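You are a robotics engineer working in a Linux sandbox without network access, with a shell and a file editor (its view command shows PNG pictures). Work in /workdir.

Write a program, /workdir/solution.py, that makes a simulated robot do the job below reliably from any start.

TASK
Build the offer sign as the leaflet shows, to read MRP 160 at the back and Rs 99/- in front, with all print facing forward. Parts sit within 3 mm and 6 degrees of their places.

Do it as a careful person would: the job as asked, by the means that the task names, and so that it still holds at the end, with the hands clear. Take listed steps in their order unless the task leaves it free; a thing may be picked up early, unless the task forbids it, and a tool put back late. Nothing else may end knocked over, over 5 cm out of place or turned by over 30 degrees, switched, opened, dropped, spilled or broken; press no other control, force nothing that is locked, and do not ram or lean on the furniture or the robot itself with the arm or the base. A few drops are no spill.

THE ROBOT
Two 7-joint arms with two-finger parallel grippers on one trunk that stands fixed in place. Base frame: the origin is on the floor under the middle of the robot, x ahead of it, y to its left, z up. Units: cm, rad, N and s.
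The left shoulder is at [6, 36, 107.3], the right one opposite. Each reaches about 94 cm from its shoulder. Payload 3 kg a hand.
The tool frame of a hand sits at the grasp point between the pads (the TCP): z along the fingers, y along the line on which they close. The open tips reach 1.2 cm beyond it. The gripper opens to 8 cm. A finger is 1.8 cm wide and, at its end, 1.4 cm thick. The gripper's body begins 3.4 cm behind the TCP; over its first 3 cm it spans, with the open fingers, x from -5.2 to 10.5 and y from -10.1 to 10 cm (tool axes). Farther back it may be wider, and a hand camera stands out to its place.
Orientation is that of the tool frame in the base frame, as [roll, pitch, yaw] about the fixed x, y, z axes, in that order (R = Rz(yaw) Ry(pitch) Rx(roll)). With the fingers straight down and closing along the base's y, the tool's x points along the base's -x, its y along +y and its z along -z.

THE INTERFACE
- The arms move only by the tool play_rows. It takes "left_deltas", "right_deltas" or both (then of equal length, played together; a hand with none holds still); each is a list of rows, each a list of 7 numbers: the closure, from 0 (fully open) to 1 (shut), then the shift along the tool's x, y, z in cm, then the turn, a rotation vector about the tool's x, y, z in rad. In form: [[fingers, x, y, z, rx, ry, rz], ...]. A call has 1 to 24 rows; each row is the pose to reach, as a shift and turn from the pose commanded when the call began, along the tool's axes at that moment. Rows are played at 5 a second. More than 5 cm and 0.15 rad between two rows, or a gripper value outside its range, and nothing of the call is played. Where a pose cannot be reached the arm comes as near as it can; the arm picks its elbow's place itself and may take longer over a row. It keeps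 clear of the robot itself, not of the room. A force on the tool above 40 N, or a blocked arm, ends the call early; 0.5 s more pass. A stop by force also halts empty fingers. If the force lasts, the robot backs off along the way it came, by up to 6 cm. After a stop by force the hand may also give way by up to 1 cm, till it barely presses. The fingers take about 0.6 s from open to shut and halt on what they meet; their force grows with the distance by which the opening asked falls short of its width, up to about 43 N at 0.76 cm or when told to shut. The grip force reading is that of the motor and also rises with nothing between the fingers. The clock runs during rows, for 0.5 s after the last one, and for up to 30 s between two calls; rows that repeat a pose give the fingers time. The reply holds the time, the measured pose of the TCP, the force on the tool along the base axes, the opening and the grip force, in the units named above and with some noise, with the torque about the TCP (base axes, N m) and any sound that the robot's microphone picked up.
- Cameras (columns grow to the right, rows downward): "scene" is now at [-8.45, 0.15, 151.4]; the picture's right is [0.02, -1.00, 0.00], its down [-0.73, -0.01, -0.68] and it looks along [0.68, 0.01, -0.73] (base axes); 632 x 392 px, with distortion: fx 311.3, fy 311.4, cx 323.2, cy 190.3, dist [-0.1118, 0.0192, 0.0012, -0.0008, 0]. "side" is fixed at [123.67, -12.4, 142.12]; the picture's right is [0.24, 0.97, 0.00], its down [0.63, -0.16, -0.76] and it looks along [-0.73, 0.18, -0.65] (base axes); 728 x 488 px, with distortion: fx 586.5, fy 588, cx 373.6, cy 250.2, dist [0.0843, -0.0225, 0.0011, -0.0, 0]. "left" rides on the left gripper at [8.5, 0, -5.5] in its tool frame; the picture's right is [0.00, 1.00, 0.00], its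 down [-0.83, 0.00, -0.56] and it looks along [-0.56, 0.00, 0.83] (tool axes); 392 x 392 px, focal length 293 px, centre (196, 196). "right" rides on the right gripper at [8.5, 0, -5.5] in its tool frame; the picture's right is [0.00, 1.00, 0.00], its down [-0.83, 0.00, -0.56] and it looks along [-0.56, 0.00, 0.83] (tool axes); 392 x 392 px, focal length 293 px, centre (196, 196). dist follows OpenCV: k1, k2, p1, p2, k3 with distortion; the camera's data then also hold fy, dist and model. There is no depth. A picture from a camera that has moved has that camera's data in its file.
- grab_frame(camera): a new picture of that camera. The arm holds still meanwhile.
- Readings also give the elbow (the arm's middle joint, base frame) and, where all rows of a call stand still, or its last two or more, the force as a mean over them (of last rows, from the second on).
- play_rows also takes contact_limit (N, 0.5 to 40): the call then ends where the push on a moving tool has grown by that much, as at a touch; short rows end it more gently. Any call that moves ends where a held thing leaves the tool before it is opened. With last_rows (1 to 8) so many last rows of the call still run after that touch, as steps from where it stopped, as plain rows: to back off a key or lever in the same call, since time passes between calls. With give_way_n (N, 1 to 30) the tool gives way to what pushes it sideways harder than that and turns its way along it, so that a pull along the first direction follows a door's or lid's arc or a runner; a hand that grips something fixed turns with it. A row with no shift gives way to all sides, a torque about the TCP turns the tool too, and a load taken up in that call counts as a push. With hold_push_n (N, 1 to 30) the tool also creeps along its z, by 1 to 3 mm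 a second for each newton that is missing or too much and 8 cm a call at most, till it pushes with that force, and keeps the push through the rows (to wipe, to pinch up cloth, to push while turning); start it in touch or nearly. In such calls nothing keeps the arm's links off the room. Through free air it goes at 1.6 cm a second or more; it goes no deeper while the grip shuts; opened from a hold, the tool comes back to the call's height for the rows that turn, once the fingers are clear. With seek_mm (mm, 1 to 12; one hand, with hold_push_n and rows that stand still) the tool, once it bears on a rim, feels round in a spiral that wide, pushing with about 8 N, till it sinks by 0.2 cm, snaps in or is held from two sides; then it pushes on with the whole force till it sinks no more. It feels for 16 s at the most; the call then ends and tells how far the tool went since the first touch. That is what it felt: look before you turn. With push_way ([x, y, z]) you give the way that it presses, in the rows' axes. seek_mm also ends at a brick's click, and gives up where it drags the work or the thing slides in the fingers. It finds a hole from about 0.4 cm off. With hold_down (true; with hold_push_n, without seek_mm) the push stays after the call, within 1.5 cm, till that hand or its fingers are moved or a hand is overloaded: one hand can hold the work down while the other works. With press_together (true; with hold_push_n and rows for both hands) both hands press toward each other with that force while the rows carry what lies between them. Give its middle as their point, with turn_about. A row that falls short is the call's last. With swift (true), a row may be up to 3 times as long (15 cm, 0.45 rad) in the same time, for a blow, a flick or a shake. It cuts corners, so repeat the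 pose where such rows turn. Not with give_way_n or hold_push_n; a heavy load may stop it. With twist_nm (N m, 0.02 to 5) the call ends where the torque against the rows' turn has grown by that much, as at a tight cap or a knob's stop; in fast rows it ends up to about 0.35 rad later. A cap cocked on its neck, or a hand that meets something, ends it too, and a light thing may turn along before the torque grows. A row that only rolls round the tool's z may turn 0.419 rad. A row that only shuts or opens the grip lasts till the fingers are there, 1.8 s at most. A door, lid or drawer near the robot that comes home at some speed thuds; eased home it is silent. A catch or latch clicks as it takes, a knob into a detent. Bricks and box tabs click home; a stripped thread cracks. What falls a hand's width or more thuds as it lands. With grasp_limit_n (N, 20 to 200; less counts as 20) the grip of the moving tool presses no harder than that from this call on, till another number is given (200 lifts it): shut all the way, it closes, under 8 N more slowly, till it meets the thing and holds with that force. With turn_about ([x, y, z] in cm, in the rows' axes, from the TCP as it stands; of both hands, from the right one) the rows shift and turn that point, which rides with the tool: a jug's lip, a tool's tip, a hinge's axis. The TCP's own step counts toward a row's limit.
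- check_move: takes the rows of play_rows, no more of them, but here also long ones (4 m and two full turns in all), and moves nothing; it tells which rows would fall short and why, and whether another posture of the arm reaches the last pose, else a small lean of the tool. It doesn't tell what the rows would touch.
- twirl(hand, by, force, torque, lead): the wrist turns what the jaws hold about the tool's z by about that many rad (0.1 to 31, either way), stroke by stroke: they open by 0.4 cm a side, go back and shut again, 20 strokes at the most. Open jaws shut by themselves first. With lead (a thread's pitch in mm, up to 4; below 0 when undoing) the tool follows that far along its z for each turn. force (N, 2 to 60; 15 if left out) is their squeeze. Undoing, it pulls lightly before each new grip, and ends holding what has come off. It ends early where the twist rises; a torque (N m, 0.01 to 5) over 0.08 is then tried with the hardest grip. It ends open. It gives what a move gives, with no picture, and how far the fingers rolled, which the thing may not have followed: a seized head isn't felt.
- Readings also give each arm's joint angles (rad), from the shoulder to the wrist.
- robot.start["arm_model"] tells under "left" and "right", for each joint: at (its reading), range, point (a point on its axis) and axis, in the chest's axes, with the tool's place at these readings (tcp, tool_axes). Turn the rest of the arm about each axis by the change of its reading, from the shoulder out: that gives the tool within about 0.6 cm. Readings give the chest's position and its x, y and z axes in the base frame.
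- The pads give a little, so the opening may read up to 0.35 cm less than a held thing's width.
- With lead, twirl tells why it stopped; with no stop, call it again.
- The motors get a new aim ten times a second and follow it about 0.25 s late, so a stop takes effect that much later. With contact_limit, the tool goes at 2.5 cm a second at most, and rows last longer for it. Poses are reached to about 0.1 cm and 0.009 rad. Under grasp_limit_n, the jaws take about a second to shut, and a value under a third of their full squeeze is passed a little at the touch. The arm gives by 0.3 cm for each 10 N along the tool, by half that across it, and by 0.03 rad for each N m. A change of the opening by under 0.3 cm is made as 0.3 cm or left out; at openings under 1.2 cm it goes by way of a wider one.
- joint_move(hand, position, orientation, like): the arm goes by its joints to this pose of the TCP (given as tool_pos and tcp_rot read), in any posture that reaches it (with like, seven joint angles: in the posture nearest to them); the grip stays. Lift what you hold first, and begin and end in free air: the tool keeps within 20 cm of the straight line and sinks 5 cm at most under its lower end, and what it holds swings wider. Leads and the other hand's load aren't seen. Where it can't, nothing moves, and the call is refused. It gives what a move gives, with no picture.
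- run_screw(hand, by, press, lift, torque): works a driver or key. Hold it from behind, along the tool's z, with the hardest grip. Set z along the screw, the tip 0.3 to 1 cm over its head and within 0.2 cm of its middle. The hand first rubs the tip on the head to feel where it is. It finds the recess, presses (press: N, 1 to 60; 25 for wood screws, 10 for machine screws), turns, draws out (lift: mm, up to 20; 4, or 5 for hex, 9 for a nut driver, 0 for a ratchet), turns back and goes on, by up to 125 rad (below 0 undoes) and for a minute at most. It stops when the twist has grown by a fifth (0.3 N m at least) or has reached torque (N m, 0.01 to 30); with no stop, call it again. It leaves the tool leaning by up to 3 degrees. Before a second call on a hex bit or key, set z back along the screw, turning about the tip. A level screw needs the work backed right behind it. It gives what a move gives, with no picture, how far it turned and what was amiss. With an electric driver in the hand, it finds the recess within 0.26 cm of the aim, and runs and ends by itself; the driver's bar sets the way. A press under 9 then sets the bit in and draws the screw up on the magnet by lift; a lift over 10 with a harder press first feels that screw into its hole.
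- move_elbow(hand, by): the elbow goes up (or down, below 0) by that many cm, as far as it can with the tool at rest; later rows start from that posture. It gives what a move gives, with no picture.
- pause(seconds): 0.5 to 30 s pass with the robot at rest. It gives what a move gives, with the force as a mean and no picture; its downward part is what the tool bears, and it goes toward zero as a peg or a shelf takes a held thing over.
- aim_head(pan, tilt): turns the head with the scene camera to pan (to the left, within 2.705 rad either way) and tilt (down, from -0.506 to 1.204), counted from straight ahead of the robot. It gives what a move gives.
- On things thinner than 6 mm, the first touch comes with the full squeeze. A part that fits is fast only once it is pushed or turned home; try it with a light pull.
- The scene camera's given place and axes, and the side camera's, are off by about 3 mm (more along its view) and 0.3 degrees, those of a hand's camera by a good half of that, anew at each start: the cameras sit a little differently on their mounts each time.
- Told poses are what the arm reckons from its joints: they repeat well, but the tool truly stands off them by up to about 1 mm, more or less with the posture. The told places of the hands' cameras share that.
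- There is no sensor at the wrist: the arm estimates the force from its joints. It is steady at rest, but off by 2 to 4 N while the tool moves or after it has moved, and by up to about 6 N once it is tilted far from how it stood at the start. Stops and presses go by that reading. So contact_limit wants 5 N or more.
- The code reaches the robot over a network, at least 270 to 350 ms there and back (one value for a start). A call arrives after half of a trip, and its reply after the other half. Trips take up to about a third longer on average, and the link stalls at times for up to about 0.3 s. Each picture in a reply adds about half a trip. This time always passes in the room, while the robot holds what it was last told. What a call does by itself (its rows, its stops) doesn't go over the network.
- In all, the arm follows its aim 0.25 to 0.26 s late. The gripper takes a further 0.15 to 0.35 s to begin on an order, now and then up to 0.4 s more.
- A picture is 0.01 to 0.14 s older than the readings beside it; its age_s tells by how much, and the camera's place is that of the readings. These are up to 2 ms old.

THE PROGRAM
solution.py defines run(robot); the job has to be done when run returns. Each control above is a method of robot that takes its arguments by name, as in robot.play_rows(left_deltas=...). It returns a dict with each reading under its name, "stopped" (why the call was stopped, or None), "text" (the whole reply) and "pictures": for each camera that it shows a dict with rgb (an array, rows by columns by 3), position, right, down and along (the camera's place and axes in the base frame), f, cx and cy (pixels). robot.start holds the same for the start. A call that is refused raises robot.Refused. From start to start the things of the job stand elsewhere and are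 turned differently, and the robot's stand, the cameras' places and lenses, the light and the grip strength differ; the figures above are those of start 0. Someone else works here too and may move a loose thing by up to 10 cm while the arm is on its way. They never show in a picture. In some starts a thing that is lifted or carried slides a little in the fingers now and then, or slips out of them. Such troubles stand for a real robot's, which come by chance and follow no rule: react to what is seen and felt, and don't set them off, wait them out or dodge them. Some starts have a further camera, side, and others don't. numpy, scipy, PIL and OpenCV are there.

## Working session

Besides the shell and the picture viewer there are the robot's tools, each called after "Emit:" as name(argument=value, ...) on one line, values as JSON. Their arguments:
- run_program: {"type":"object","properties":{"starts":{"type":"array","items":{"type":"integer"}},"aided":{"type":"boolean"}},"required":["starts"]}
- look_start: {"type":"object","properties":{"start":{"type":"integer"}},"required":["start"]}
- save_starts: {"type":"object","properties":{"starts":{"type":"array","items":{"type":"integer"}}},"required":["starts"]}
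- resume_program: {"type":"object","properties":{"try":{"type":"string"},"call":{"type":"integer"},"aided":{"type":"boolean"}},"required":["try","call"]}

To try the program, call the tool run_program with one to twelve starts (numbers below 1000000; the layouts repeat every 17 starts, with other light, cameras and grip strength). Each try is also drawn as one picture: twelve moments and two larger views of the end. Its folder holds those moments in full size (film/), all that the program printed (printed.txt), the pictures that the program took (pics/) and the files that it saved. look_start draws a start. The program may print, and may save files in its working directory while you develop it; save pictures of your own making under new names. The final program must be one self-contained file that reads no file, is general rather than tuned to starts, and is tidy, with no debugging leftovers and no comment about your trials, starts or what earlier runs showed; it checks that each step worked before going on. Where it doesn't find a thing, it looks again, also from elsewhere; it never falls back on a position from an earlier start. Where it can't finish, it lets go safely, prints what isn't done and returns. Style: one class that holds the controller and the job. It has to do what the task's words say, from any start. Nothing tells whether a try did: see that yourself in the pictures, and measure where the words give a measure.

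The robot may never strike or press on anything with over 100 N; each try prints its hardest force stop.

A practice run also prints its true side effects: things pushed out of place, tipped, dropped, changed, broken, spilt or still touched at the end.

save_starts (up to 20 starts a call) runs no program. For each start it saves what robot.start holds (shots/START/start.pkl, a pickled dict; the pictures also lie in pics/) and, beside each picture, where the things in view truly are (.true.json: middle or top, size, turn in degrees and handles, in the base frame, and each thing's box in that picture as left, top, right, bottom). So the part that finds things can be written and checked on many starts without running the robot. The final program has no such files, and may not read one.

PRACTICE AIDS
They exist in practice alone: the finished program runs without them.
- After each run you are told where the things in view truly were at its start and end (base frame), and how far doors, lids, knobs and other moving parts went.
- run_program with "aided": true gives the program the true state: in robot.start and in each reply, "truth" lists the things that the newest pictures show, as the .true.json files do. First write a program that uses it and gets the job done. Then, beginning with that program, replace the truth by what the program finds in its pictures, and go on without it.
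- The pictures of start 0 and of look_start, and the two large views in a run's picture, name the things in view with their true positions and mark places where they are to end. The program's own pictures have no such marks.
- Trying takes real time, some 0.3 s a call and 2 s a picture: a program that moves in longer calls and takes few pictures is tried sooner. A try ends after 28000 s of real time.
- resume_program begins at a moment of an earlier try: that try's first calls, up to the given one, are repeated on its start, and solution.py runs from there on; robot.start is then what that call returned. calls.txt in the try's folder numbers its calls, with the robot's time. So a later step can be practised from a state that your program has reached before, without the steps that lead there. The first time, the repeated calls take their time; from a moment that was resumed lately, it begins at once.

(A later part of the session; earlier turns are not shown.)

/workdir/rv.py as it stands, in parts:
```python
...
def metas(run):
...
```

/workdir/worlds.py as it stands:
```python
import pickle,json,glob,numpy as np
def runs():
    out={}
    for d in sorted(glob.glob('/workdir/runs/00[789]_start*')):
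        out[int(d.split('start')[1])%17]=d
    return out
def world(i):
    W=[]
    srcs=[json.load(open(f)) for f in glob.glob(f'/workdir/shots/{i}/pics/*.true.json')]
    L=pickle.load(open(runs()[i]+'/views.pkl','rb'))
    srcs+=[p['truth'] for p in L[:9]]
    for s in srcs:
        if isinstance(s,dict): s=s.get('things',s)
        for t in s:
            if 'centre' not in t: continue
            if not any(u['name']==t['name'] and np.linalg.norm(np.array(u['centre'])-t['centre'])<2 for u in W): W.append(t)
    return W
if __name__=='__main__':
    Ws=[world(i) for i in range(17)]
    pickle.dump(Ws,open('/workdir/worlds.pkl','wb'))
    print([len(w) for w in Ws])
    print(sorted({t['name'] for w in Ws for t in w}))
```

```bash
cd /workdir && cat plan1.py; ls runs/034_start80; grep -v '^ *[0-9.]* *\. ' runs/034_start80/log.txt | grep -n -E 'MOVE|SETBACK|ODD|TRUE|SURVEY|END' | tail -40
```

```text
from data import *
import time,sys
LAB={'one':'1','six':'6','zero':'0','eight':'8','nine':'9','five':'5','stroke':'/-','red':'MRP','green':'Rs','header':'BLEACH','sign post':'post'}
def setup(i):
    st=pickle.load(open(f'shots/{i}/start.pkl','rb')); B=SignBuilder(SimpleNamespace(start=st)); B.table=74.0; B.hand='right'
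    B.inside,B.bare=table_maps(views(i)[:9],74.0)
    for t in Ws[i]:
        n=t['name']
        if n=='sign base': B.base=thing('base',tpose(t))
        elif 'leaflet' in n: B.leaflet=thing('leaflet',tpose(t))
        elif 'holder' in n: B.holder=thing('holder',tpose(t))
        elif [k for k in LAB if k in n]:
            kind='block' if 'block' in n else n.split()[1]; p=thing(kind,tpose(t),{'post':'grey','header':'green'}.get(kind,n.split()[0])); p.label=[v for k,v in LAB.items() if k in n][0]; B.parts.append(p)
    B.move_base(B.base.pose); B.ceiling=fall_map(B.inside,B.bare,[t for t in B.things() if t is not B.leaflet])
    return B
def desc(m,slot):
    T=m.part.pose@m.approach
    if m.grasp is None: return 'SLIDE%.0f/c%.1f'%(apart(m.goal,m.part.pose)[0],m.cost)
    return '%s%s:%s%d/w%.1f/c%.1f'%('' if slot else '*',m.part.label or m.part.kind,m.hand[0],round(np.degrees(np.arccos(min(1,-T[2,2])))),m.room,m.cost)
def simulate(B):
    s=''
    def do(m,slot):
        nonlocal s
        if m.grasp is None: s+=' '+desc(m,slot)+m.part.label; m.part.pose=m.goal; return
        s+=' '+desc(m,slot); h=m.hand; B.state=dict(B.state); B.state[h+'_opening']=m.width+1; B.closure[h]=1-(m.width+1)/8
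        a=shifted(m.part.pose@m.approach,HOVER*UP); b=shifted(m.goal@m.grasp,((slot.depth if slot else 0)+2.5)*UP)
        if B.route(h,B.last if h==B.hand else PARKS[h],a,m.room+.5) is None: s+='[NOWAY1]'
        B.held=SimpleNamespace(part=m.part,pose=inverse(m.grasp),width=m.width)
        if B.route(h,m.part.pose@m.grasp,b,m.width,B.held) is None: s+='[NOWAY2]'
        B.held=None; m.part.pose=m.goal; B.hand=h; B.aims[h]=B.last=shifted(m.goal@m.grasp,HOVER*UP)
        if B.route(h,B.last,PARKS[h],m.width+1) is None: s+='[NOPARK]'
        if slot: slot.part=m.part
    B.aims['right']=B.last=PARKS['right']
    for _ in range(6):
        m=B.early_move()
        if not m: break
        s+=' EARLY'; do(m,None)
    for slot in B.slots:
        for _ in range(4):
            if slot.part: break
            try: m=B.next_move(slot); do(m,m.slot)
            except RuntimeError as e:
                s+=' FAIL(%s)'%slot.label; p=[p for p in B.loose() if p.label==slot.label][0]; p.pose=B.base.pose@slot.pose; slot.part=p
    return s
if __name__=='__main__':
    for i in map(int,sys.argv[1:]):
        B=setup(i); t0=time.time(); print(i,simulate(B),'t%.0f'%(time.time()-t0),flush=True)
calls.txt
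film
film.png
log.txt
meta.pkl
pics
printed.txt
solution.py
7: 127.0 SURVEY table 74.03 left[-0.08 0.22 -0.24][-0.1 -0.1 0.0] right[-0.03 0.06 0.16][-0.0 0.0 -0.0]
24: 127.0 MOVE MRP left to slot w1.8/1.8 cost 0.7 lean 0->0
37: 156.1 MOVE 1 left to slot w1.8/1.8 cost 1.0 lean 0->0
50: 181.9 MOVE 6 left to slot w1.8/1.8 cost 0.8 lean 0->0
62: 211.1 MOVE 0 left to slot w1.8/1.8 cost 0.8 lean 0->0
74: 238.6 MOVE Rs left to slot w2.8/2.8 cost 3.0 lean 0->0
82: 267.0 SETBACK the part slipped out of the fingers <- put/put/insert/line
97: 330.7 SURVEY table 74.03 left[-0.08 0.22 -0.24][-0.1 -0.1 0.0] right[-0.03 0.06 0.16][-0.0 0.0 -0.0]
114: 330.7 ODD block green Rs [58.4 -13.1 77.4] up[-0.00 -0.66 0.75] err [-0.01 -0.02 0.03] 
115: 330.7 SETBACK no way to take hold of the green block Rs <- next_move
130: 403.6 SURVEY table 74.03 left[-0.08 0.22 -0.24][-0.1 -0.1 0.0] right[-0.03 0.06 0.16][-0.0 0.0 -0.0]
143: 403.6 ODD block green Rs [58.4 -13.1 77.4] up[-0.01 -0.66 0.75] err [-0.05 -0.02 0.04] 
148: 403.6 SETBACK no way to take hold of the green block Rs <- next_move
163: 470.4 SURVEY table 74.03 left[-0.08 0.22 -0.24][-0.1 -0.1 0.0] right[-0.03 0.06 0.16][-0.0 0.0 -0.0]
176: 470.4 ODD block green Rs [58.4 -13.2 77.4] up[-0.01 -0.65 0.76] err [-0.04 -0.05 0.04] 
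181: 470.4 SETBACK no way to take hold of the green block Rs <- next_move
196: 540.0 SURVEY table 74.03 left[-0.08 0.22 -0.24][-0.1 -0.1 0.0] right[-0.03 0.06 0.16][-0.0 0.0 -0.0]
209: 540.0 ODD block green Rs [58.4 -13.1 77.4] up[0.01 -0.66 0.75] err [-0.03 -0.02 0.03] 
214: 540.0 SETBACK no way to take hold of the green block Rs <- next_move
229: 607.6 SURVEY table 74.03 left[-0.08 0.22 -0.24][-0.1 -0.1 0.0] right[-0.03 0.06 0.16][-0.0 0.0 -0.0]
242: 607.6 ODD block green Rs [58.4 -13.1 77.4] up[0.01 -0.66 0.75] err [-0.05 -0.02 0.04] 
247: 607.6 SETBACK no way to take hold of the green block Rs <- next_move
262: 678.0 SURVEY table 74.03 left[-0.08 0.22 -0.24][-0.1 -0.1 0.0] right[-0.03 0.06 0.16][-0.0 0.0 -0.0]
275: 678.0 ODD block green Rs [58.4 -13.1 77.4] up[0.00 -0.66 0.75] err [-0.02 -0.02 0.04] 
280: 678.0 SETBACK no way to take hold of the green block Rs <- next_move
281: 691.9 END
```

```bash
cd /workdir && cat src/c_vision.py
```

```text
# Seeing


def colour_masks(rgb):
    """Pixels by colour, judged against the wood of the table in the same picture."""
    logs = np.log(cv2.GaussianBlur(rgb, (0, 0), 0.7) + 4)
    red, blue, level = logs[..., 0] - logs[..., 1], logs[..., 2] - logs[..., 1], logs[..., 1]
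    wood = (red > 0.03) & (red < 0.45) & (blue < -0.18) & (blue > -0.8) & (level > 3)
    for _ in range(2):
        if wood.sum() < 200:
            break
        red, blue, level = (plane - np.median(plane[wood]) for plane in (red, blue, level))
        wood = (np.abs(red) < 0.06) & (np.abs(blue) < 0.1)
    tint = red + 0.58 * blue
    grey = (np.abs(tint) < 0.14) & (blue > 0.16)
    bright = level - 2 * (blue - 0.35) > -0.1
    yellow = (blue < -0.45) & (tint < -0.3) & (red > -0.25) & (level > -1.2)
    masks = {"wood": (np.abs(tint) < 0.14) & (blue < 0.14), "grey": grey, "white": grey & bright,
             "slate": grey & ~bright, "yellow": yellow, "red": (red > 0.5) & (tint > 0.35),
             "green": (tint < -0.22) & (red < -0.15) & ~yellow}
    return {name: mask.astype(np.float32) for name, mask in masks.items()}


def picture_of(data, camera):
    """A picture free of distortion, with the camera's pose and the colour masks."""
    lens = np.array([[data["f"], 0, data["cx"] - 0.5], [0, data.get("fy", data["f"]), data["cy"] - 0.5], [0, 0, 1]])
    rgb = np.asarray(data["rgb"], np.float32)
    if data.get("dist") is not None:
        rgb = cv2.undistort(rgb, lens, np.array(data["dist"], float))
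    pose = frame(data["position"])
    pose[:3, :3] = Rotation.from_matrix(np.column_stack([data["right"], data["down"], data["along"]])).as_matrix()
    return SimpleNamespace(camera=camera, pose=pose, lens=lens, rgb=rgb, masks=colour_masks(rgb),
                           fingers=[], free=np.ones(rgb.shape[:2], np.float32))


def without(picture, boxes, grown):
    """The picture with the pixels that show these boxes left out of account."""
    free = picture.free.copy()
    for box, half in boxes:
        corners = project(picture, carry(box, CORNERS * (half + grown)))
        cv2.fillConvexPoly(free, cv2.convexHull(corners.round().astype(np.int32)), 0)
    return altered(picture, free=free)


def project(picture, points):
    local = carry(inverse(picture.pose), points) @ picture.lens.T
    return local[..., :2] / np.maximum(local[..., 2:], 0.5)


def sample(image, pixels):
    pixels = np.asarray(pixels, np.float32)
    return cv2.remap(image, pixels[..., 0], pixels[..., 1], cv2.INTER_LINEAR, borderMode=cv2.BORDER_REPLICATE)


def in_frame(picture, pixels, border=3):
    return ((pixels > border) & (pixels < np.array(picture.rgb.shape[1::-1]) - 1 - border)).all(-1)


def hidden(eye, points, boxes, grown=0.0):
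    """Which points lie behind one of the boxes, seen from the eye."""
    result = np.zeros(points.shape[:-1], bool)
    for pose, half in boxes:
        start = carry(inverse(pose), eye)
        rays = (points - eye) @ pose[:3, :3] + 1e-9
        first, second = (-half - grown - start) / rays, (half + grown - start) / rays
        enter, leave = np.minimum(first, second).max(-1), np.maximum(first, second).min(-1)
        result |= (enter < leave) & (enter < 1) & (leave > 0)
    return result


# The map of the work area: its corner, its cell and its number of cells along x and y.
MAP_CORNER, MAP_CELL, MAP_SIZE = np.array([16.0, -36.0]), 0.25, (352, 352)


def map_warp(picture, height):
    """Homography from the map's cells at this height to the pixels of a picture."""
    cells = np.array([[MAP_CELL, 0, MAP_CORNER[0]], [0, MAP_CELL, MAP_CORNER[1]], [0, 0, height], [0, 0, 1]])
    return picture.lens @ inverse(picture.pose)[:3] @ cells


def votes(pictures, colour, height):
    """For each map cell at this height: the share of pictures that show the colour there, and how many see it."""
    shown, seen = np.zeros(MAP_SIZE[::-1], np.float32), np.zeros(MAP_SIZE[::-1], np.float32)
    columns, rows = np.arange(MAP_SIZE[0]), np.arange(MAP_SIZE[1])[:, None]
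    for picture in pictures:
        warp = map_warp(picture, height)
        ahead = warp[2, 0] * columns + warp[2, 1] * rows + warp[2, 2] > 1
        flags = cv2.INTER_LINEAR | cv2.WARP_INVERSE_MAP
        shown += ahead * cv2.warpPerspective(picture.masks[colour] * picture.free, warp, MAP_SIZE, flags=flags)
        seen += ahead * cv2.warpPerspective(picture.free, warp, MAP_SIZE, flags=flags)
    return shown / np.maximum(seen, 0.5), seen


def table_height(pictures):
    """The height at which the pictures agree best on where the wood is."""
    heights, disagreement = np.arange(60.0, 90.0, 0.5), []
    for height in heights:
        share, seen = votes(pictures, "wood", height)
        weight = np.maximum(seen - 1, 0)
        disagreement.append((share * (1 - share) * weight).sum() / (share * weight).sum())
    return float(heights[np.argmin(disagreement)])


def stencil(yaw, filled, empty, reach):
    """Filter that gives the mean over the filled rectangles (x1, y1, x2, y2) less that over the empty ones."""
    steps = np.arange(-round(reach / MAP_CELL), round(reach / MAP_CELL) + 1) * MAP_CELL
    x = np.cos(yaw) * steps + np.sin(yaw) * steps[:, None]
    y = np.cos(yaw) * steps[:, None] - np.sin(yaw) * steps
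    kernel = np.zeros(x.shape)
    for rectangles, sign in ((filled, 1), (empty, -1)):
        for x1, y1, x2, y2 in rectangles:
            cover = np.clip(np.minimum(np.minimum(x - x1, x2 - x), np.minimum(y - y1, y2 - y)) / MAP_CELL + 0.5, 0, 1)
            kernel += sign * cover / cover.sum() / len(rectangles)
    return kernel.astype(np.float32)


def top_stencil(half_x, half_y, gap=0.15, rim=0.6):
    """Filled and empty rectangles for a flat top that stands free."""
    x, y = half_x + gap, half_y + gap
    return ([(gap - half_x, gap - half_y, half_x - gap, half_y - gap)],
            [(-x, y, x, y + rim), (-x, -y - rim, x, -y), (x, -y, x + rim, y), (-x - rim, -y, -x, y)])


def search(layers, yaws, least, spacing, most, allowed=True):
    """Best places (score, x, y, yaw) for layers of (map, filled, empty), at least the spacing apart."""
    best, turn = np.full(MAP_SIZE[::-1], -9.0), np.zeros(MAP_SIZE[::-1])
    for yaw in yaws:
        score = np.mean([cv2.filter2D(plane, -1, stencil(yaw, filled, empty, 1.42 * np.abs(filled + empty).max()),
                                      borderType=cv2.BORDER_CONSTANT) for plane, filled, empty in layers], 0)
        turn[score > best] = yaw
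        best = np.maximum(best, score)
    found, best = [], np.where(allowed, best, -9.0)
    while len(found) < most and best.max() > least:
        row, column = np.unravel_index(best.argmax(), best.shape)
        found.append((best[row, column], *(MAP_CORNER + MAP_CELL * np.array([column, row])), turn[row, column]))
        cv2.circle(best, (int(column), int(row)), round(spacing / MAP_CELL), -9.0, -1)
    return found


def solid(pictures, colour, height):
    """Map of the cells that nearly all pictures show in this colour."""
    share, seen = votes(pictures, colour, height)
    return (np.clip((share - 0.45) / 0.45, 0, 1) * (seen > 1.5)).astype(np.float32)


def outline(item, picture, others):
    """The visible edge points of a thing: where they are, their pixels, the normals there and their weights."""
    edges, eye = item.shape.edges, carry(inverse(item.pose), picture.pose[:3, 3])
    sight = unit(eye - edges[:, :3])
    facing = np.column_stack([(edges[:, 3:6] * sight).sum(1), (edges[:, 6:9] * sight).sum(1)]) > 0
    tangent, middle = unit(np.cross(edges[:, 3:6], edges[:, 6:9])), unit(edges[:, 3:6] + edges[:, 6:9])
    aside = unit(np.cross(tangent, sight))
    aside *= np.sign((aside * middle).sum(1, keepdims=True))
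    crease = facing.all(1)
    local = edges[:, :3] + edges[:, 9:10] * np.where(crease[:, None], middle, aside)
    weights = np.where(crease, edges[:, 10], 1.0)
    points = carry(item.pose, local)
    pixels = project(picture, points)
    keep = facing.any(1) & (weights > 0) & in_frame(picture, pixels) & (np.abs((tangent * sight).sum(1)) < 0.97)
    keep[keep] = ~(hidden(eye, local[keep], item.shape.boxes, -0.25)
                   | hidden(picture.pose[:3, 3], points[keep], picture.fingers)
                   | hidden(picture.pose[:3, 3], points[keep], others, 0.05))
    run = unit(project(picture, points[keep] + 0.01 * tangent[keep] @ item.pose[:3, :3].T) - pixels[keep])
    return points[keep], pixels[keep], run[:, ::-1] * (1, -1), weights[keep]


def in_sight(item, pictures, others):
    """How many points of a thing's outline the pictures show."""
    return sum(outline(item, picture, others)[3].sum() for picture in pictures)


def edge_terms(item, pictures, others, pivot, reach):
    """Edge strength across each outline point, and the pixels it moves by per twist of the pivot or the camera."""
    offsets, terms = np.arange(-reach, reach + 0.25, 0.5), []
    for index, picture in enumerate(pictures):
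        points, pixels, normals, weights = outline(item, picture, others)
        if len(points) < 4:
            continue
        line = pixels[:, None] + np.arange(-reach - 1, reach + 1.25, 0.5)[:, None] * normals[:, None]
        run = normals[:, None, ::-1] * (1, -1)
        colours = np.mean([sample(picture.rgb, line + step * run) for step in (-1.5, -0.5, 0.5, 1.5)], 0)
        change = length(colours[:, 4:] + colours[:, 3:-1] - colours[:, 1:-3] - colours[:, :-4]) / 2
        strength = change / (length(colours[:, 2:-2]).mean(1, keepdims=True) + 60)
        local = carry(inverse(picture.pose), points)
        scale = picture.lens[0, 0] / local[:, 2:]
        slope = scale * np.column_stack([normals, -(normals * local[:, :2]).sum(1) / local[:, 2]])
        turned = slope @ picture.pose[:3, :3].T @ pivot[:3, :3]
        terms.append((strength, np.hstack([turned, np.cross(carry(inverse(pivot), points), turned)]),
                      -np.hstack([slope, np.cross(local, slope)]), weights, scale[:, 0], np.full(len(points), index)))
    if not terms:
        return None
    names = ("strength", "by_thing", "by_camera", "weights", "scale", "picture")
    return SimpleNamespace(offsets=offsets, **{name: np.concatenate(part) for name, part in zip(names, zip(*terms))})


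def nearest_edges(terms, width):
    """Offset of the likeliest edge from each outline point, and the weight of that measurement."""
    strength = terms.strength
    inner = strength[:, 1:-1]
    peaks = (inner >= strength[:, :-2]) & (inner > strength[:, 2:]) & (inner > 0.035)
    merit = peaks * np.sqrt(inner) * np.exp(-0.5 * (terms.offsets[1:-1] / width) ** 2)
    rows, best = np.arange(len(inner)), merit.argmax(1) + 1
    before, at, after = strength[rows, best - 1], strength[rows, best], strength[rows, best + 1]
    offsets = terms.offsets[best] + 0.25 * np.clip((after - before) / np.maximum(2 * at - before - after, 1e-6), -1, 1)
    spread = 0.5 + 0.015 * terms.scale
    weights = (merit.max(1) > 0) * terms.weights * np.minimum(at / 0.15, 1) / (1 + (offsets / width) ** 2) ** 2
    return offsets, weights / spread ** 2


def twisted(pose, pivot, twist):
    return pivot @ frame(twist[:3], twist[3:]) @ inverse(pivot) @ pose


def align(item, pictures, others, spread, pivot=None):
    """Fit a thing's pose to the edges in the pictures, within the spread of a twist about the pivot.

    Returns the share of its outline that then lies on edges; 0 if too little of it shows."""
    start, spread = item.pose, np.array(spread, float)
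    pivot = frame(start[:3, 3]) if pivot is None else pivot
    terms = edge_terms(item, pictures, others, pivot, 1)
    if terms is None:
        return 0.0
    reach = int(np.clip(2.5 * np.percentile(length(terms.by_thing * spread), 90), 3, 24))
    terms = edge_terms(item, pictures, others, pivot, reach)
    merit = np.sqrt(np.minimum(terms.strength, 0.4)) * terms.weights[:, None]
    some = np.arange(0, len(merit), len(merit) // 400 + 1)
    random, twist = np.random.default_rng(0), np.zeros(6)
    for scatter in (1.2, 0.5, 0.25, 0.1):
        tries = np.vstack([twist, twist + scatter * spread * random.normal(size=(1500, 6))])
        columns = np.clip(np.rint(2 * (tries @ terms.by_thing[some].T + reach)), 0, 4 * reach).astype(int)
        twist = tries[np.argmax(merit[some, columns].mean(1) - 0.003 * ((tries / spread) ** 2).sum(1))]
    for width in (2.0, 1.5, 1.0, 1.0, 1.0):
        item.pose = twisted(start, pivot, twist)
        terms = edge_terms(item, pictures, others, pivot, 4)
        if terms is None:
            return 0.0
        offsets, weights = nearest_edges(terms, width)
        weighted = terms.by_thing.T * weights / 4
        twist = twist + np.linalg.solve(weighted @ terms.by_thing + np.diag(spread ** -2),
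                                        weighted @ offsets - twist / spread ** 2)
    item.pose = twisted(start, pivot, twist)
    on_edge = (weights > 0) & (np.abs(offsets) < 0.8 + 0.03 * terms.scale)
    return float((on_edge * terms.weights).sum() / max(terms.weights.sum(), 12))


def leeway(part):
    """How far a fit may shift and turn a part: one that rests flat can only slide."""
    reach = (np.abs(part.pose[:2, :3]) * part.shape.half).max()
    if np.abs(part.pose[2, :3]).max() < 0.9995:
        return 0.15, 0.15, 0.15, *[0.1 / part.shape.half.max()] * 3
    return 0.15, 0.15, 0.02, 0.002, 0.002, 0.1 / reach if reach > 1 else 0.001


def coloured(part, pictures, others):
    """Whether a part shows its colour where it can be seen. A post mirrors its surroundings, but for its bright tip."""
    if part.kind != "post":
        local = grid((-0.5, 0.5), (-0.5, 0.5), np.linspace(-0.85, 0.85, 8)) * part.shape.half
    elif abs(part.pose[2, 2]) > 0.9:
        local = 0.15 * spokes(8) + 4.75 * np.sign(part.pose[2, 2]) * UP
    else:
        return True
    points, shown = carry(part.pose, local), []
    for picture in pictures:
        pixels = project(picture, points)
        clear = in_frame(picture, pixels) & ~hidden(picture.pose[:3, 3], points, others + picture.fingers, 0.15)
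        shown += list(sample(picture.masks["white" if part.kind == "post" else part.colour], pixels[None])[0][clear])
    return len(shown) > 0 and np.mean(shown) > 0.4


def is_there(item, quality, pictures, others):
    """Whether a fit of this quality to pictures from all sides finds the thing; a fair one needs its colour too."""
    return quality > 0.88 or quality > 0.67 and (not item.colour or coloured(item, pictures, others))


def calibrate(things, pictures, rise=None):
    """Fit the hand cameras' mounts, the table's height and the things that stand on it together.

    Moves the pictures and the things, and returns the correction of each mount and the rise of the table,
    which may be given."""
    count = 13 + 3 * len(things)
    prior = np.array([0.2] * 3 + [0.003] * 3)
    prior = np.concatenate([prior, prior, [3.0 if rise is None else 0.02], np.tile([3.0, 3.0, 1.0], len(things))]) ** -2
    mounts, total, wanted = {hand: np.eye(4) for hand in HANDS}, np.zeros(count), np.eye(count)[12] * (rise or 0.0)
< truncated lines 286-330 >
...ike(bare)
    if sure.any():
        cv2.fillConvexPoly(top, cv2.convexHull(cv2.findNonZero(sure)), 1)
    return [ndimage.distance_transform_edt(np.pad(plane, 1))[1:-1, 1:-1] * MAP_CELL for plane in (top, bare & top)]


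def beside_wood(bare):
    """The cells on which a part may stand on the table itself, and not on some tray."""
    return ndimage.distance_transform_edt(bare == 0) * MAP_CELL < 3.0


def gap_between(first, second):
    """Least gap between two lists of boxes."""
    pairs = [(*a, *b) for a in first for b in second]
    return box_gaps(*(np.array(column) for column in zip(*pairs))).min() if pairs else np.inf


def find_base(pictures, table, others, before):
    """The base, where it was before or wherever its two steps show; or None."""
    fits = [(align(before, pictures, others, (0.2, 0.2, 0.05, 0.001, 0.001, 0.02)), before)] if before else [(0, None)]
    if fits[0][0] < 0.6:
        upper = [[(x1, y1 + 2.375, x2, y2 + 2.375) for x1, y1, x2, y2 in rectangles]
                 for rectangles in top_stencil(10, 3.525, 0.4, 1.2)]
        layers = [(solid(pictures, "slate", table + 5.8), *upper),
                  (solid(pictures, "slate", table + 2.0), *top_stencil(10, 5.9, 0.4, 1.2))]
        places = search(layers, round_turn(5), 0.3, 8.0, 2)
        for (_, x, y, yaw), turn in itertools.product(places, (0, np.pi)):
            base = thing("base", upright(x, y, table + 2.9, yaw + turn))
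            fits.append((align(base, pictures, others, (0.5, 0.5, 0.8, 0.002, 0.002, 0.04)), base))
    quality, base = max(fits, key=lambda fit: fit[0])
    return base if quality > 0.3 else None


def find_leaflet(pictures, table, inside, bare, others, before):
    """The leaflet, by the white foot of its board and by the board's outline; near where it was before, if known."""
    covered = np.where(bare > 0, -1, inside > 0).astype(np.float32)
    around = [(-20.5, -2.5, 20.5, -0.3)] * 2 + [(-23.5, 0, -21.3, 6), (21.3, 0, 23.5, 6)]
    layers = [(covered, [(-20.7, 0.3, 20.7, 2.5), (-20.7, 2.5, 20.7, 16)], around),
              (votes(pictures, "white", table + 1.0)[0], [(-20.7, 0.3, 20.7, 1.2)], [])]
    allowed = length(map_places() - carry(before.pose, (0, -9.65, 0))[:2]) < 12 if before else True
    fits = [(1.8, before)]
    for score, x, y, yaw in search(layers, round_turn(2), 0.6, 10.0, 4, allowed):
        leaflet = thing("leaflet", upright(x, y, table + 13.25, yaw) @ frame((0, 9.65, 0)))
        fits.append((score + 1.5 * align(leaflet, pictures, others, (0.5, 0.4, 0.1, 0.002, 0.002, 0.02)), leaflet))
        trace("candidate", leaflet, score, fits[-1][0])
    return max(fits, key=lambda fit: fit[0])[1]


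def find_parts(pictures, kind, colour, rests, floors, allowed, known):
    """Parts of one kind and colour that rest in one of these attitudes on one of these heights, best first."""
    places = []
    for rest, floor in itertools.product(rests, floors):
        half = np.abs(rest[:3, :3]) @ SHAPES[kind].half
        layer = (solid(pictures, colour, floor + max(2 * half[2] - 0.4 * (half[2] < 0.7), 0)), *top_stencil(*half[:2]))
        yaws = np.arange(0, np.pi, min(0.13, 0.3 / half[:2].max())) if half[0] != half[1] else [0.0]
        places += [(score, upright(x, y, floor + half[2], yaw) @ rest, half[:2].max())
                   for score, x, y, yaw in search([layer], yaws, 0.35, 1.5 * half[:2].min(), 10, allowed)]
    found = []
    for score, pose, reach in sorted(places, key=lambda place: -place[0]):
        part = thing(kind, pose, colour)
        if gap_between(boxes_of([part]), boxes_of(known + found)) < -0.4:
            continue
        slide = 0.4 if reach > 4 else 0.2
        quality = align(part, pictures, boxes_of(known + found), (slide, slide, 0.05, 0.002, 0.002, 0.2 / reach))
        trace("candidate", part, score, quality)
        least = 0.3 if reach < 1 else 1.1 - score if kind == "post" else max(0.6, 1.3 - score - 0.15 * (reach > 4))
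        if quality > least:
            found.append(part)
    return found


def fall_map(inside, bare, things):
    """How high above each cell a fallen part may lie: on what was bare wood, or on and among the things."""
    ceiling = 3.5 * (bare > 1.0)
    for item in things:
        near = point_gaps(np.insert(map_places(), 2, item.pose[2, 3], -1), boxes_of([item])).min(-1) < 2.5
        ceiling = np.maximum(ceiling, near * (12.0 if item.kind == "base" else 5.0))
    return ceiling * (inside > 0.5)


def colour_lumps(pictures, colour, table, ceiling, known):
    """The places that show this colour from all sides and lie in no known box, as points, the largest first."""
    heights = table + np.arange(0.6, 12, 0.6)
    volume = np.array([solid(pictures, colour, height) * (height < table + ceiling) for height in heights]) > 0.5
    cells = np.argwhere(volume)
    points = np.column_stack([MAP_CORNER + MAP_CELL * cells[:, :0:-1], heights[cells[:, 0]]])
    volume[tuple(cells[point_gaps(points, known).min(1) < 0.4].T)] = False
    numbers = ndimage.label(volume, np.ones((3, 3, 3)))[0][tuple(cells.T)]
    lumps = [points[numbers == number] for number in np.unique(numbers[numbers > 0])]
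    return sorted((lump for lump in lumps if len(lump) > 60), key=len, reverse=True)[:3]


def fit_silhouette(pictures, kind, colour, lump, table, solids):
    """Poses of any attitude at a lump that cover the colour in all pictures, with their scores, best first."""
    half, random, centre = SHAPES[kind].half, np.random.default_rng(0), lump.mean(0)
    eyes, rays, shown = [], [], []
    for picture in pictures:
        points = centre + random.uniform(-1, 1, (700, 2)) @ picture.pose[:3, :2].T * (1.3 * half.max() + 1.5)
        pixels, eye = project(picture, points), picture.pose[:3, 3]
        keep = in_frame(picture, pixels) & (sample(picture.free, pixels[None])[0] > 0.5) & ~hidden(eye, points, solids)
        eyes += [eye] * keep.sum()
        rays += list(points[keep] - eye)
        shown += list(sample(picture.masks[colour], pixels[None])[0][keep] > 0.5)
    eyes, rays = np.array(eyes, np.float32).reshape(-1, 3), np.array(rays, np.float32).reshape(-1, 3)
    main = np.linalg.eigh(np.cov(lump.T))[1][:, np.argsort(np.argsort(half))]
    along = Rotation.from_matrix(main * np.linalg.det(main))
    turns, places = Rotation.concatenate([along] * 20 + [Rotation.random(20, random)]), np.tile(centre, (40, 1))
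    for scatter in (1.0, 1.0, 0.7, 0.7, 0.5, 0.5, 0.3, 0.3, 0.2, 0.1, 0.05):
        noise = scatter * random.normal(size=(6, 40, 6)) * (np.arange(6) > 0)[:, None, None]
        levers = np.hypot(np.roll(half, 1), np.roll(half, 2))
        turns = Rotation.concatenate([turns * Rotation.from_rotvec(1.5 * step[:, 3:] / levers) for step in noise])
        places, axes = (places + 0.6 * noise[..., :3]).reshape(-1, 3), turns.as_matrix().astype(np.float32)
        places[:, 2] = np.maximum(places[:, 2], table + np.abs(axes[:, 2]) @ half - 0.2)
        slopes = 1 / (rays @ axes + 1e-9)
        middle, spread = (places[:, None].astype(np.float32) - eyes) @ axes * slopes, np.abs(slopes) * half
        hits = (middle - spread).max(2) < (middle + spread).min(2)
        gains = hits @ np.where(shown, 1.0, -1.0)
        best = np.argsort(-gains)[:40]
        turns, places, scores = turns[best], places[best], gains[best] / np.maximum(hits[best].sum(1), 20)
    return [(score, frame(place, turn)) for score, place, turn in zip(scores, places, turns.as_rotvec())]


def settled(part, floors):
    """A part's pose laid flat on the floor on which it all but lies, else as it is."""
    pose = part.pose
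    if part.kind == "post":
        pose = frame(pose[:3, 3], np.arctan2(pose[1, 2], pose[0, 2]) * UP) @ frame(turn=(0, np.arccos(pose[2, 2]), 0))
    rest = rest_of(pose)
    height = np.abs(rest[2, :3]) @ part.shape.half
    for floor in floors:
        flat = upright(*pose[:2, 3], floor + height, yaw_of(pose @ inverse(rest))) @ rest
        if is_near(flat, pose, 0.4, 0.25 / part.shape.half.max() + 0.04):
            return flat
    return pose


def find_flat(pictures, kind, colour, floors, ceiling, known):
    """Parts of one kind and colour, besides the known things, that rest on one of their faces."""
    rests, others = LYING[:1] if kind == "post" else STANDING + LYING[:3:2], boxes_of(known)
    found = find_parts(pictures, kind, colour, rests, floors[:1], ceiling > 0, known)
    if kind == "post":
        found += [altered(part, colour=colour) for tip in ("grey", "white")
                  for part in find_parts(pictures, kind, tip, STANDING, floors, ceiling > 0, known)]
    fits = [(align(part, pictures, others, leeway(part)), part) for part in found if coloured(part, pictures, others)]
    found = []
    for quality, part in sorted(fits, key=lambda fit: -fit[0]):
        if quality > 0.6 and gap_between(boxes_of([part]), boxes_of(found)) > -0.4:
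            found.append(part)
    return found


def find_tumbled(pictures, kind, colour, floors, ceiling, known):
    """Parts of one kind and colour, besides the known things, in any attitude, best first."""
    alike = boxes_of(item for item in known if item.colour == colour or item.kind == "leaflet"
                     or item.kind == "post" and colour == "white" or item.kind != "holder" and colour == "grey")
    pictures, others, found = [without(picture, alike, 0.3) for picture in pictures], boxes_of(known), []
    for picture in pictures if colour in ("white", "grey") else ():
        picture.free *= cv2.warpPerspective((ceiling > 0).astype(np.float32), map_warp(picture, floors[0]),
                                            picture.free.shape[::-1])
    for lump in colour_lumps(pictures, colour, floors[0], ceiling, others):
        fits = []
        for score, pose in fit_silhouette(pictures, kind, colour, lump, floors[0], others)[::8]:
            part = thing(kind, pose, colour)
            align(part, pictures, others, (0.2, 0.2, 0.2, *[0.25 / part.shape.half.max()] * 3))
            part.pose = settled(part, floors)
            fits.append((align(part, pictures, others, leeway(part)), score, part))
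        quality, score, part = max(fits, key=lambda fit: fit[0])
        trace("candidate", part, score, quality)
        if quality > 0.6 and score > 0.4 and all(gap_between(boxes_of([part]), boxes_of([item])) > -0.4
                                                 - 1.5 * (item.kind in ("base", "post")) for item in known):
            found.append((quality + score, part))
    return [part for _, part in sorted(found, key=lambda fit: -fit[0])]


def find_in(pictures, kind, colour, slots, known):
    """Parts of one kind and colour that stand in these places, if only part of the way in or leaning."""
    found, others = [], boxes_of(known)
    for slot in slots:
        home, fits = slot.owner.pose @ slot.pose, []
        if gap_between(boxes_of([thing(kind, home)]), boxes_of(item for item in known if item.kind == kind)) < -0.4:
            continue
        foot = home @ frame((0, 0, slot.depth / 2 - SHAPES[kind].half[2]))
        for rise, lean in itertools.product((0.0, 0.4 * slot.depth, 0.8 * slot.depth), (0.01, 0.07)):
            part = thing(kind, shifted(home, rise * UP), colour)
            spread = (0.06, 0.06, 0.2, lean, lean / (4 if kind == "header" else 1), 0.001 if kind == "post" else 0.015)
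            fits.append((align(part, pictures, others, spread, foot) - 0.03 * rise - 0.5 * lean, part))
        quality, part = max(fits, key=lambda fit: fit[0])
        trace("candidate", part, 0, quality)
        if quality > 0.6 and coloured(part, pictures, others):
            found.append(altered(part, pose=home) if is_near(part.pose, home, 0.25, 0.03) else part)
    return found


def find_holder(pictures, posts, table, others):
    """The holder under these posts, or None; with a single post it may lie to any side."""
    fits = []
    for post in posts:
        foot = post.pose[:2, 3]
        mates = [mate.pose[:2, 3] - foot for mate in posts if abs(length(mate.pose[:2, 3] - foot) - 4.8) < 0.6]
        for way in mates or spokes(16)[:, :2]:
            holder = thing("holder", upright(*(foot + 2.4 * unit(way)), table + 1.5, np.arctan2(-way[0], way[1])))
            spread = (0.1, 0.1, 0.05, 0.002, 0.002, 0.12)
            fits.append((align(holder, pictures, others, spread, post.pose), holder))
    quality, holder = max(fits, key=lambda fit: fit[0], default=(0, None))
    return holder if quality > 0.6 else None


def print_template(label, x, z):
    """Ink of a print on a grid over the face."""
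    ink = np.zeros(x.shape, np.float32)
    for x1, z1, x2, z2, width in PRINTS[label]:
        size = np.hypot(x2 - x1, z2 - z1)
        along = ((x - x1) * (x2 - x1) + (z - z1) * (z2 - z1)) / size
        across = ((x - x1) * (z2 - z1) - (z - z1) * (x2 - x1)) / size
        ink[(np.abs(across) < width / 2) & (np.abs(along - size / 2) < (size + width) / 2)] = 1
    return ink


def print_evidence(part, picture, others):
    """How well each (half turn, label) explains the face that this picture shows, and how well it shows."""
    labels, half = LABELS[part.kind, part.colour], part.shape.half
    x, z = np.meshgrid(np.arange(0.25 - half[0], half[0] - 0.22, 0.05), np.arange(0.3 - half[2], half[2] - 0.27, 0.05))
    face = np.stack([x, np.full(x.shape, -half[1]), z], -1)
    fits, clarity = np.zeros((len(HALF_TURNS), len(labels))), np.zeros(len(HALF_TURNS))
    for index, turn in enumerate(HALF_TURNS):
        pose = part.pose @ turn
        if unit(carry(inverse(pose), picture.pose[:3, 3]) + (0, half[1], 0))[1] > -0.2:
            continue
        points = carry(pose, face)
        pixels = project(picture, points)
        shown = in_frame(picture, pixels) & ~hidden(picture.pose[:3, 3], points, others + picture.fingers, 0.1)
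        if shown.mean() < (0.7 if part.kind == "block" else 0.4):
            continue
        across, down = (np.median((np.diff(pixels, axis=axis) / 0.05).reshape(-1, 2), 0) for axis in (1, 0))
        area = abs(across[0] * down[1] - across[1] * down[0])
        sharp_x, sharp_z = area / length(down), area / length(across)
        level = sample(picture.rgb[..., 1], pixels)[shown]
        plane = np.linalg.qr(np.column_stack([np.ones(len(level)), x[shown], z[shown]]))[0]
        ink = (level - plane @ (plane.T @ level)) / (level.mean() + 15) * (1 if part.colour in ("red", "green") else -1)
        for column, label in enumerate(labels):
            blurred = cv2.GaussianBlur(print_template(label, x, z), (0, 0), 15 / sharp_x, sigmaY=15 / sharp_z)
            models = np.array([np.roll(blurred, shift, (0, 1))[shown]
                               for shift in itertools.product((-3, -1, 1, 3), (-2, -1, 0, 1, 2))])
            models = unit(models - models @ plane @ plane.T)
            fits[index, column] = (models @ ink).max() / np.sqrt(ink @ ink + 0.05 ** 2 * len(ink))
        clarity[index] = min(sharp_x, sharp_z) * shown.mean()
    return fits, clarity
```

```bash
cd /workdir && sed -n '/ 238.6 MOVE Rs/,/ 267.0 SETBACK/p' runs/034_start80/log.txt | cut -c1-200 | tail -32; python - <<'E'
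from rv import *
M=metas('034_start80')
print([(i,m['camera'],round(m['t'])) for i,m in enumerate(M) if 250<m['t']<345])
E
```

```text
 238.6 MOVE Rs left to slot w2.8/2.8 cost 3.0 lean 0->0
 241.4   . play l 6  [47.26 -0.65 87.42] o4.20 g0 F[1 -1 0] q[1.0 0.3 -0.3 2.2 0.1 0.6 0.1] e22  
 243.4   . play l 6  [42.78 -0.17 86.57] o4.20 g0 F[0 -1 1] q[1.1 0.3 -0.4 2.3 0.2 0.5 0.8] e23  
 245.0   . play l 1 {'contact_limit': 10} [42.83 -0.14 84.64] o4.20 g0 F[-1 -1 0] q[1.1 0.3 -0.3 2.3 0.2 0.5 0.8] e22  
 245.0   . picture 45
 245.0   base  q[0.99] moved [0.01 0.04 -0.01][-0.0 -0.0 0.3] err [0.01 0.03 0.02] yaw 0.5 tilt 0.0/0
 245.0   confirm Rs q[0.99] moved [0.01 0.01 -0.00][0.0 0.0 0.0] err [0.00 0.02 0.02] yaw -0.5 tilt 0.0/0
 247.9   . play l 5 {'contact_limit': 8} [42.80 -0.16 80.62] o4.20 g0 F[-0 -1 0] q[1.1 0.4 -0.3 2.3 0.3 0.4 0.8] e19  
 247.9   . picture 46
 247.9   confirm Rs q[0.99] moved [0.02 0.01 -0.06][0.0 -0.0 0.3] err [0.03 0.03 -0.05] yaw -0.2 tilt 0.0/0
 250.0   . play l 3 {'contact_limit': 8} [42.85 -0.18 78.51] o4.20 g0 F[-1 -0 -1] q[1.1 0.5 -0.3 2.3 0.3 0.4 0.8] e18  
 250.0   . picture 47
 250.0   confirm Rs q[0.94] moved [0.01 0.00 -0.00][0.0 -0.0 -0.2] err [0.04 0.03 -0.05] yaw -0.4 tilt 0.0/0
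 252.5   . play l 3  [42.84 -0.19 78.54] o2.73 g31 F[-1 0 -1] q[1.1 0.5 -0.3 2.3 0.3 0.4 0.8] e18  
 253.7   . play l 2  [42.83 -0.22 79.81] o2.73 g30 F[-1 -1 -3] q[1.1 0.4 -0.3 2.3 0.3 0.4 0.8] e19  
 253.7   . picture 48
 253.7   hold Rs q[0.90] moved [0.01 0.02 -0.00][-0.0 0.0 0.1] err [0.07 -0.00 -0.05] yaw -0.2 tilt 0.2/0
 257.5   . play l 11  [47.40 -3.73 91.84] o2.73 g31 F[-2 -1 -1] q[1.0 0.3 -0.3 2.1 0.1 0.7 0.0] e23  
 260.5   . play l 11  [54.68 -9.37 91.82] o2.73 g31 F[-1 0 -2] q[0.8 0.5 -0.0 1.7 0.0 0.9 -1.3] e20  
 263.3   . play l 10  [59.23 -12.92 85.12] o2.73 g31 F[1 -2 1] q[0.7 0.8 0.1 1.4 -0.1 0.9 -2.1] e18  
 265.0   . play l 1 {'contact_limit': 10} [59.24 -12.93 82.82] o2.73 g31 F[0 -1 1] q[0.7 0.8 0.1 1.4 -0.1 0.9 -2.1] e17  
 265.0   . picture 49
 265.0   hold Rs q[1.00] moved [0.01 0.00 0.00][0.0 -0.1 0.0] err [-0.03 -0.05 -0.04] yaw 0.0 tilt 0.3/0
 265.0   base  q[0.93] moved [0.00 -0.03 -0.02][0.0 -0.0 0.0] err [-0.01 -0.03 0.00] yaw 0.2 tilt 0.0/0
 267.0   . play l 2 {'contact_limit': 10} [59.21 -12.97 81.13] o0.00 g21 F[-1 0 0] q[0.7 0.9 0.1 1.4 -0.1 0.8 -2.1] e17 stopped in row 2 (left hand): the held thing left the tool; the comman 
 267.0 SETBACK the part slipped out of the fingers <- put/put/insert/line
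[(48, 'left', 254), (49, 'left', 265), (50, 'left', 275), (51, 'left', 280), (52, 'left', 283), (53, 'left', 290), (54, 'left', 296), (55, 'right', 305), (56, 'right', 309), (57, 'right', 314), (58, 'right', 320), (59, 'right', 324), (60, 'right', 331)]
```

```bash
cd /workdir && python rv.py 034_start80 49 50n 57n 58n 59n 59
```

```text
(no output)
```

View /workdir/v/a.png

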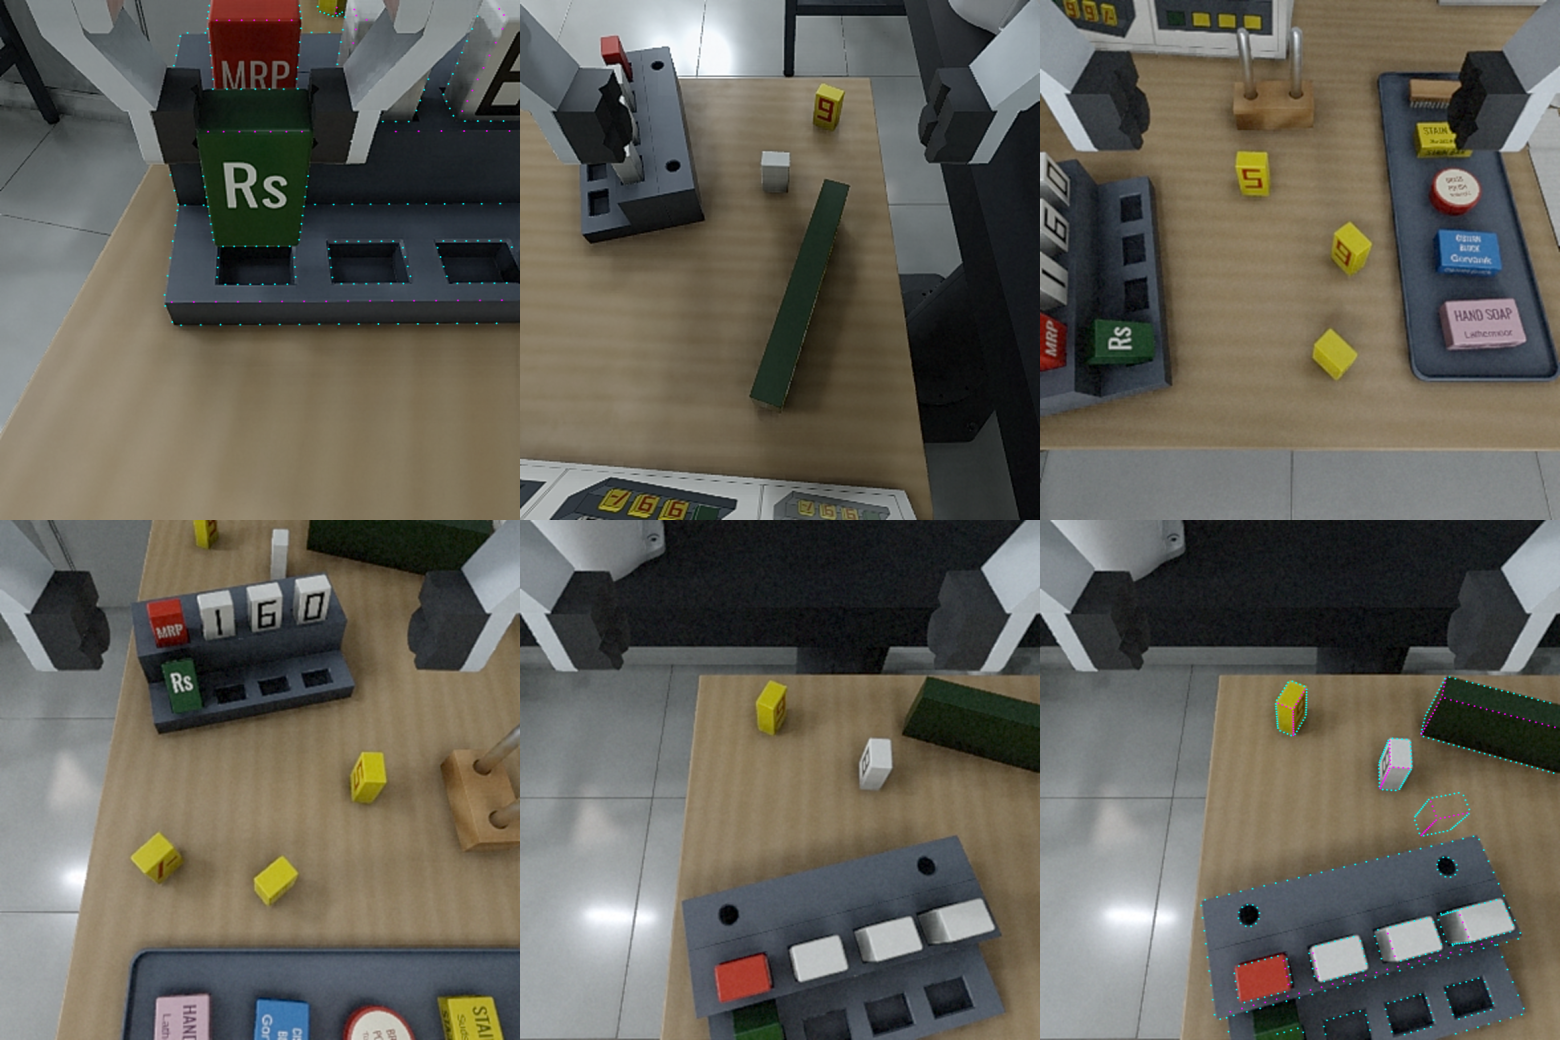

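```bash
cd /workdir && which gcc cc g++ clang tcc; python -c "import mujoco" ; python -c "import pybullet"; python -c "import numba"; cat data.py | head -30; cat build.py; cat final.py
```

```text
import pickle
from lib import *
from worlds import runs
np.set_printoptions(precision=2,suppress=True,linewidth=200)
Ws=pickle.load(open('/workdir/worlds.pkl','rb'))
def toolpose(st,h):
    T=frame(st[h+'_tool_pos']); T[:3,:3]=Rotation.from_euler('xyz',st[h+'_tcp_rot']).as_matrix(); return T
def pic(p):
    h=p['camera']; f=[]
    if h in HANDS: T=toolpose(p['state'],h); f=[(T@a,b) for a,b in finger_boxes(p['state'][h+'_opening'])]
    q=without(picture_of(p,h),f,.1); q.fingers=f; q.raw=p; return q
def views(i): return [pic(p) for p in pickle.load(open(runs()[i]+'/views.pkl','rb'))]
def tpose(t): return upright(*t['centre'],np.radians(t['yaw']))
def truth(i,name): return [t for t in Ws[i] if name in t['name']]
def draw(p,things,k=2,flip=True):
    im=cv2.resize((255*(np.clip(p.rgb,0,255)/255)**.7).astype(np.uint8),None,fx=k,fy=k,interpolation=cv2.INTER_CUBIC)
    for it in things:
        if it.shape.edges is None:
            for T,h in boxes_of([it]):
                c=(project(p,carry(T,CORNERS*h))+.5)*k
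                for a in range(8):
                    for b in (1,2,4):
                        if not a&b: cv2.line(im,tuple(c[a].astype(int)),tuple(c[a|b].astype(int)),(255,0,255),1)
            continue
        _,px,_,w=outline(it,p,boxes_of(o for o in things if o is not it))
        for (u,v),x in zip((px+.5)*k-.5,w): cv2.circle(im,(int(round(u*4)),int(round(v*4))),3,(0,255,255) if x==1 else (255,0,255),-1,cv2.LINE_AA,2)
    return im[::-1,::-1].copy() if flip and p.camera in HANDS else im
def save(path,im): cv2.imwrite(path,np.ascontiguousarray(im[:,:,::-1]))
import glob,sys
src=''.join(open(f).read() for f in sorted(glob.glob('/workdir/src/*.py')))
open('/workdir/lib.py','w').write(src)
if 'sol' in sys.argv: open('/workdir/solution.py','w').write(src)
# final.py: the source without the development hooks -> solution.py
import glob,re
src=''.join(open(f).read() for f in sorted(glob.glob('/workdir/src/*.py')) if 'z_dev' not in f)
src=re.sub(r'(?m)^ *trace\(.*\n','',src)
src=re.sub(r'return keep\((.*), reply, self\)',r'return \1',src)
open('/workdir/solution.py','w').write(src.rstrip('\n')+'\n')which: no gcc in (/usr/local/sbin:/usr/local/bin:/usr/sbin:/usr/bin:/sbin:/bin)
which: no cc in (/usr/local/sbin:/usr/local/bin:/usr/sbin:/usr/bin:/sbin:/bin)
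which: no g++ in (/usr/local/sbin:/usr/local/bin:/usr/sbin:/usr/bin:/sbin:/bin)
which: no clang in (/usr/local/sbin:/usr/local/bin:/usr/sbin:/usr/bin:/sbin:/bin)
which: no tcc in (/usr/local/sbin:/usr/local/bin:/usr/sbin:/usr/bin:/sbin:/bin)
Traceback (most recent call last):
  File "<string>", line 1, in <module>
    import pybullet
ModuleNotFoundError: No module named 'pybullet'
Traceback (most recent call last):
  File "<string>", line 1, in <module>
    import numba
ModuleNotFoundError: No module named 'numba'
```

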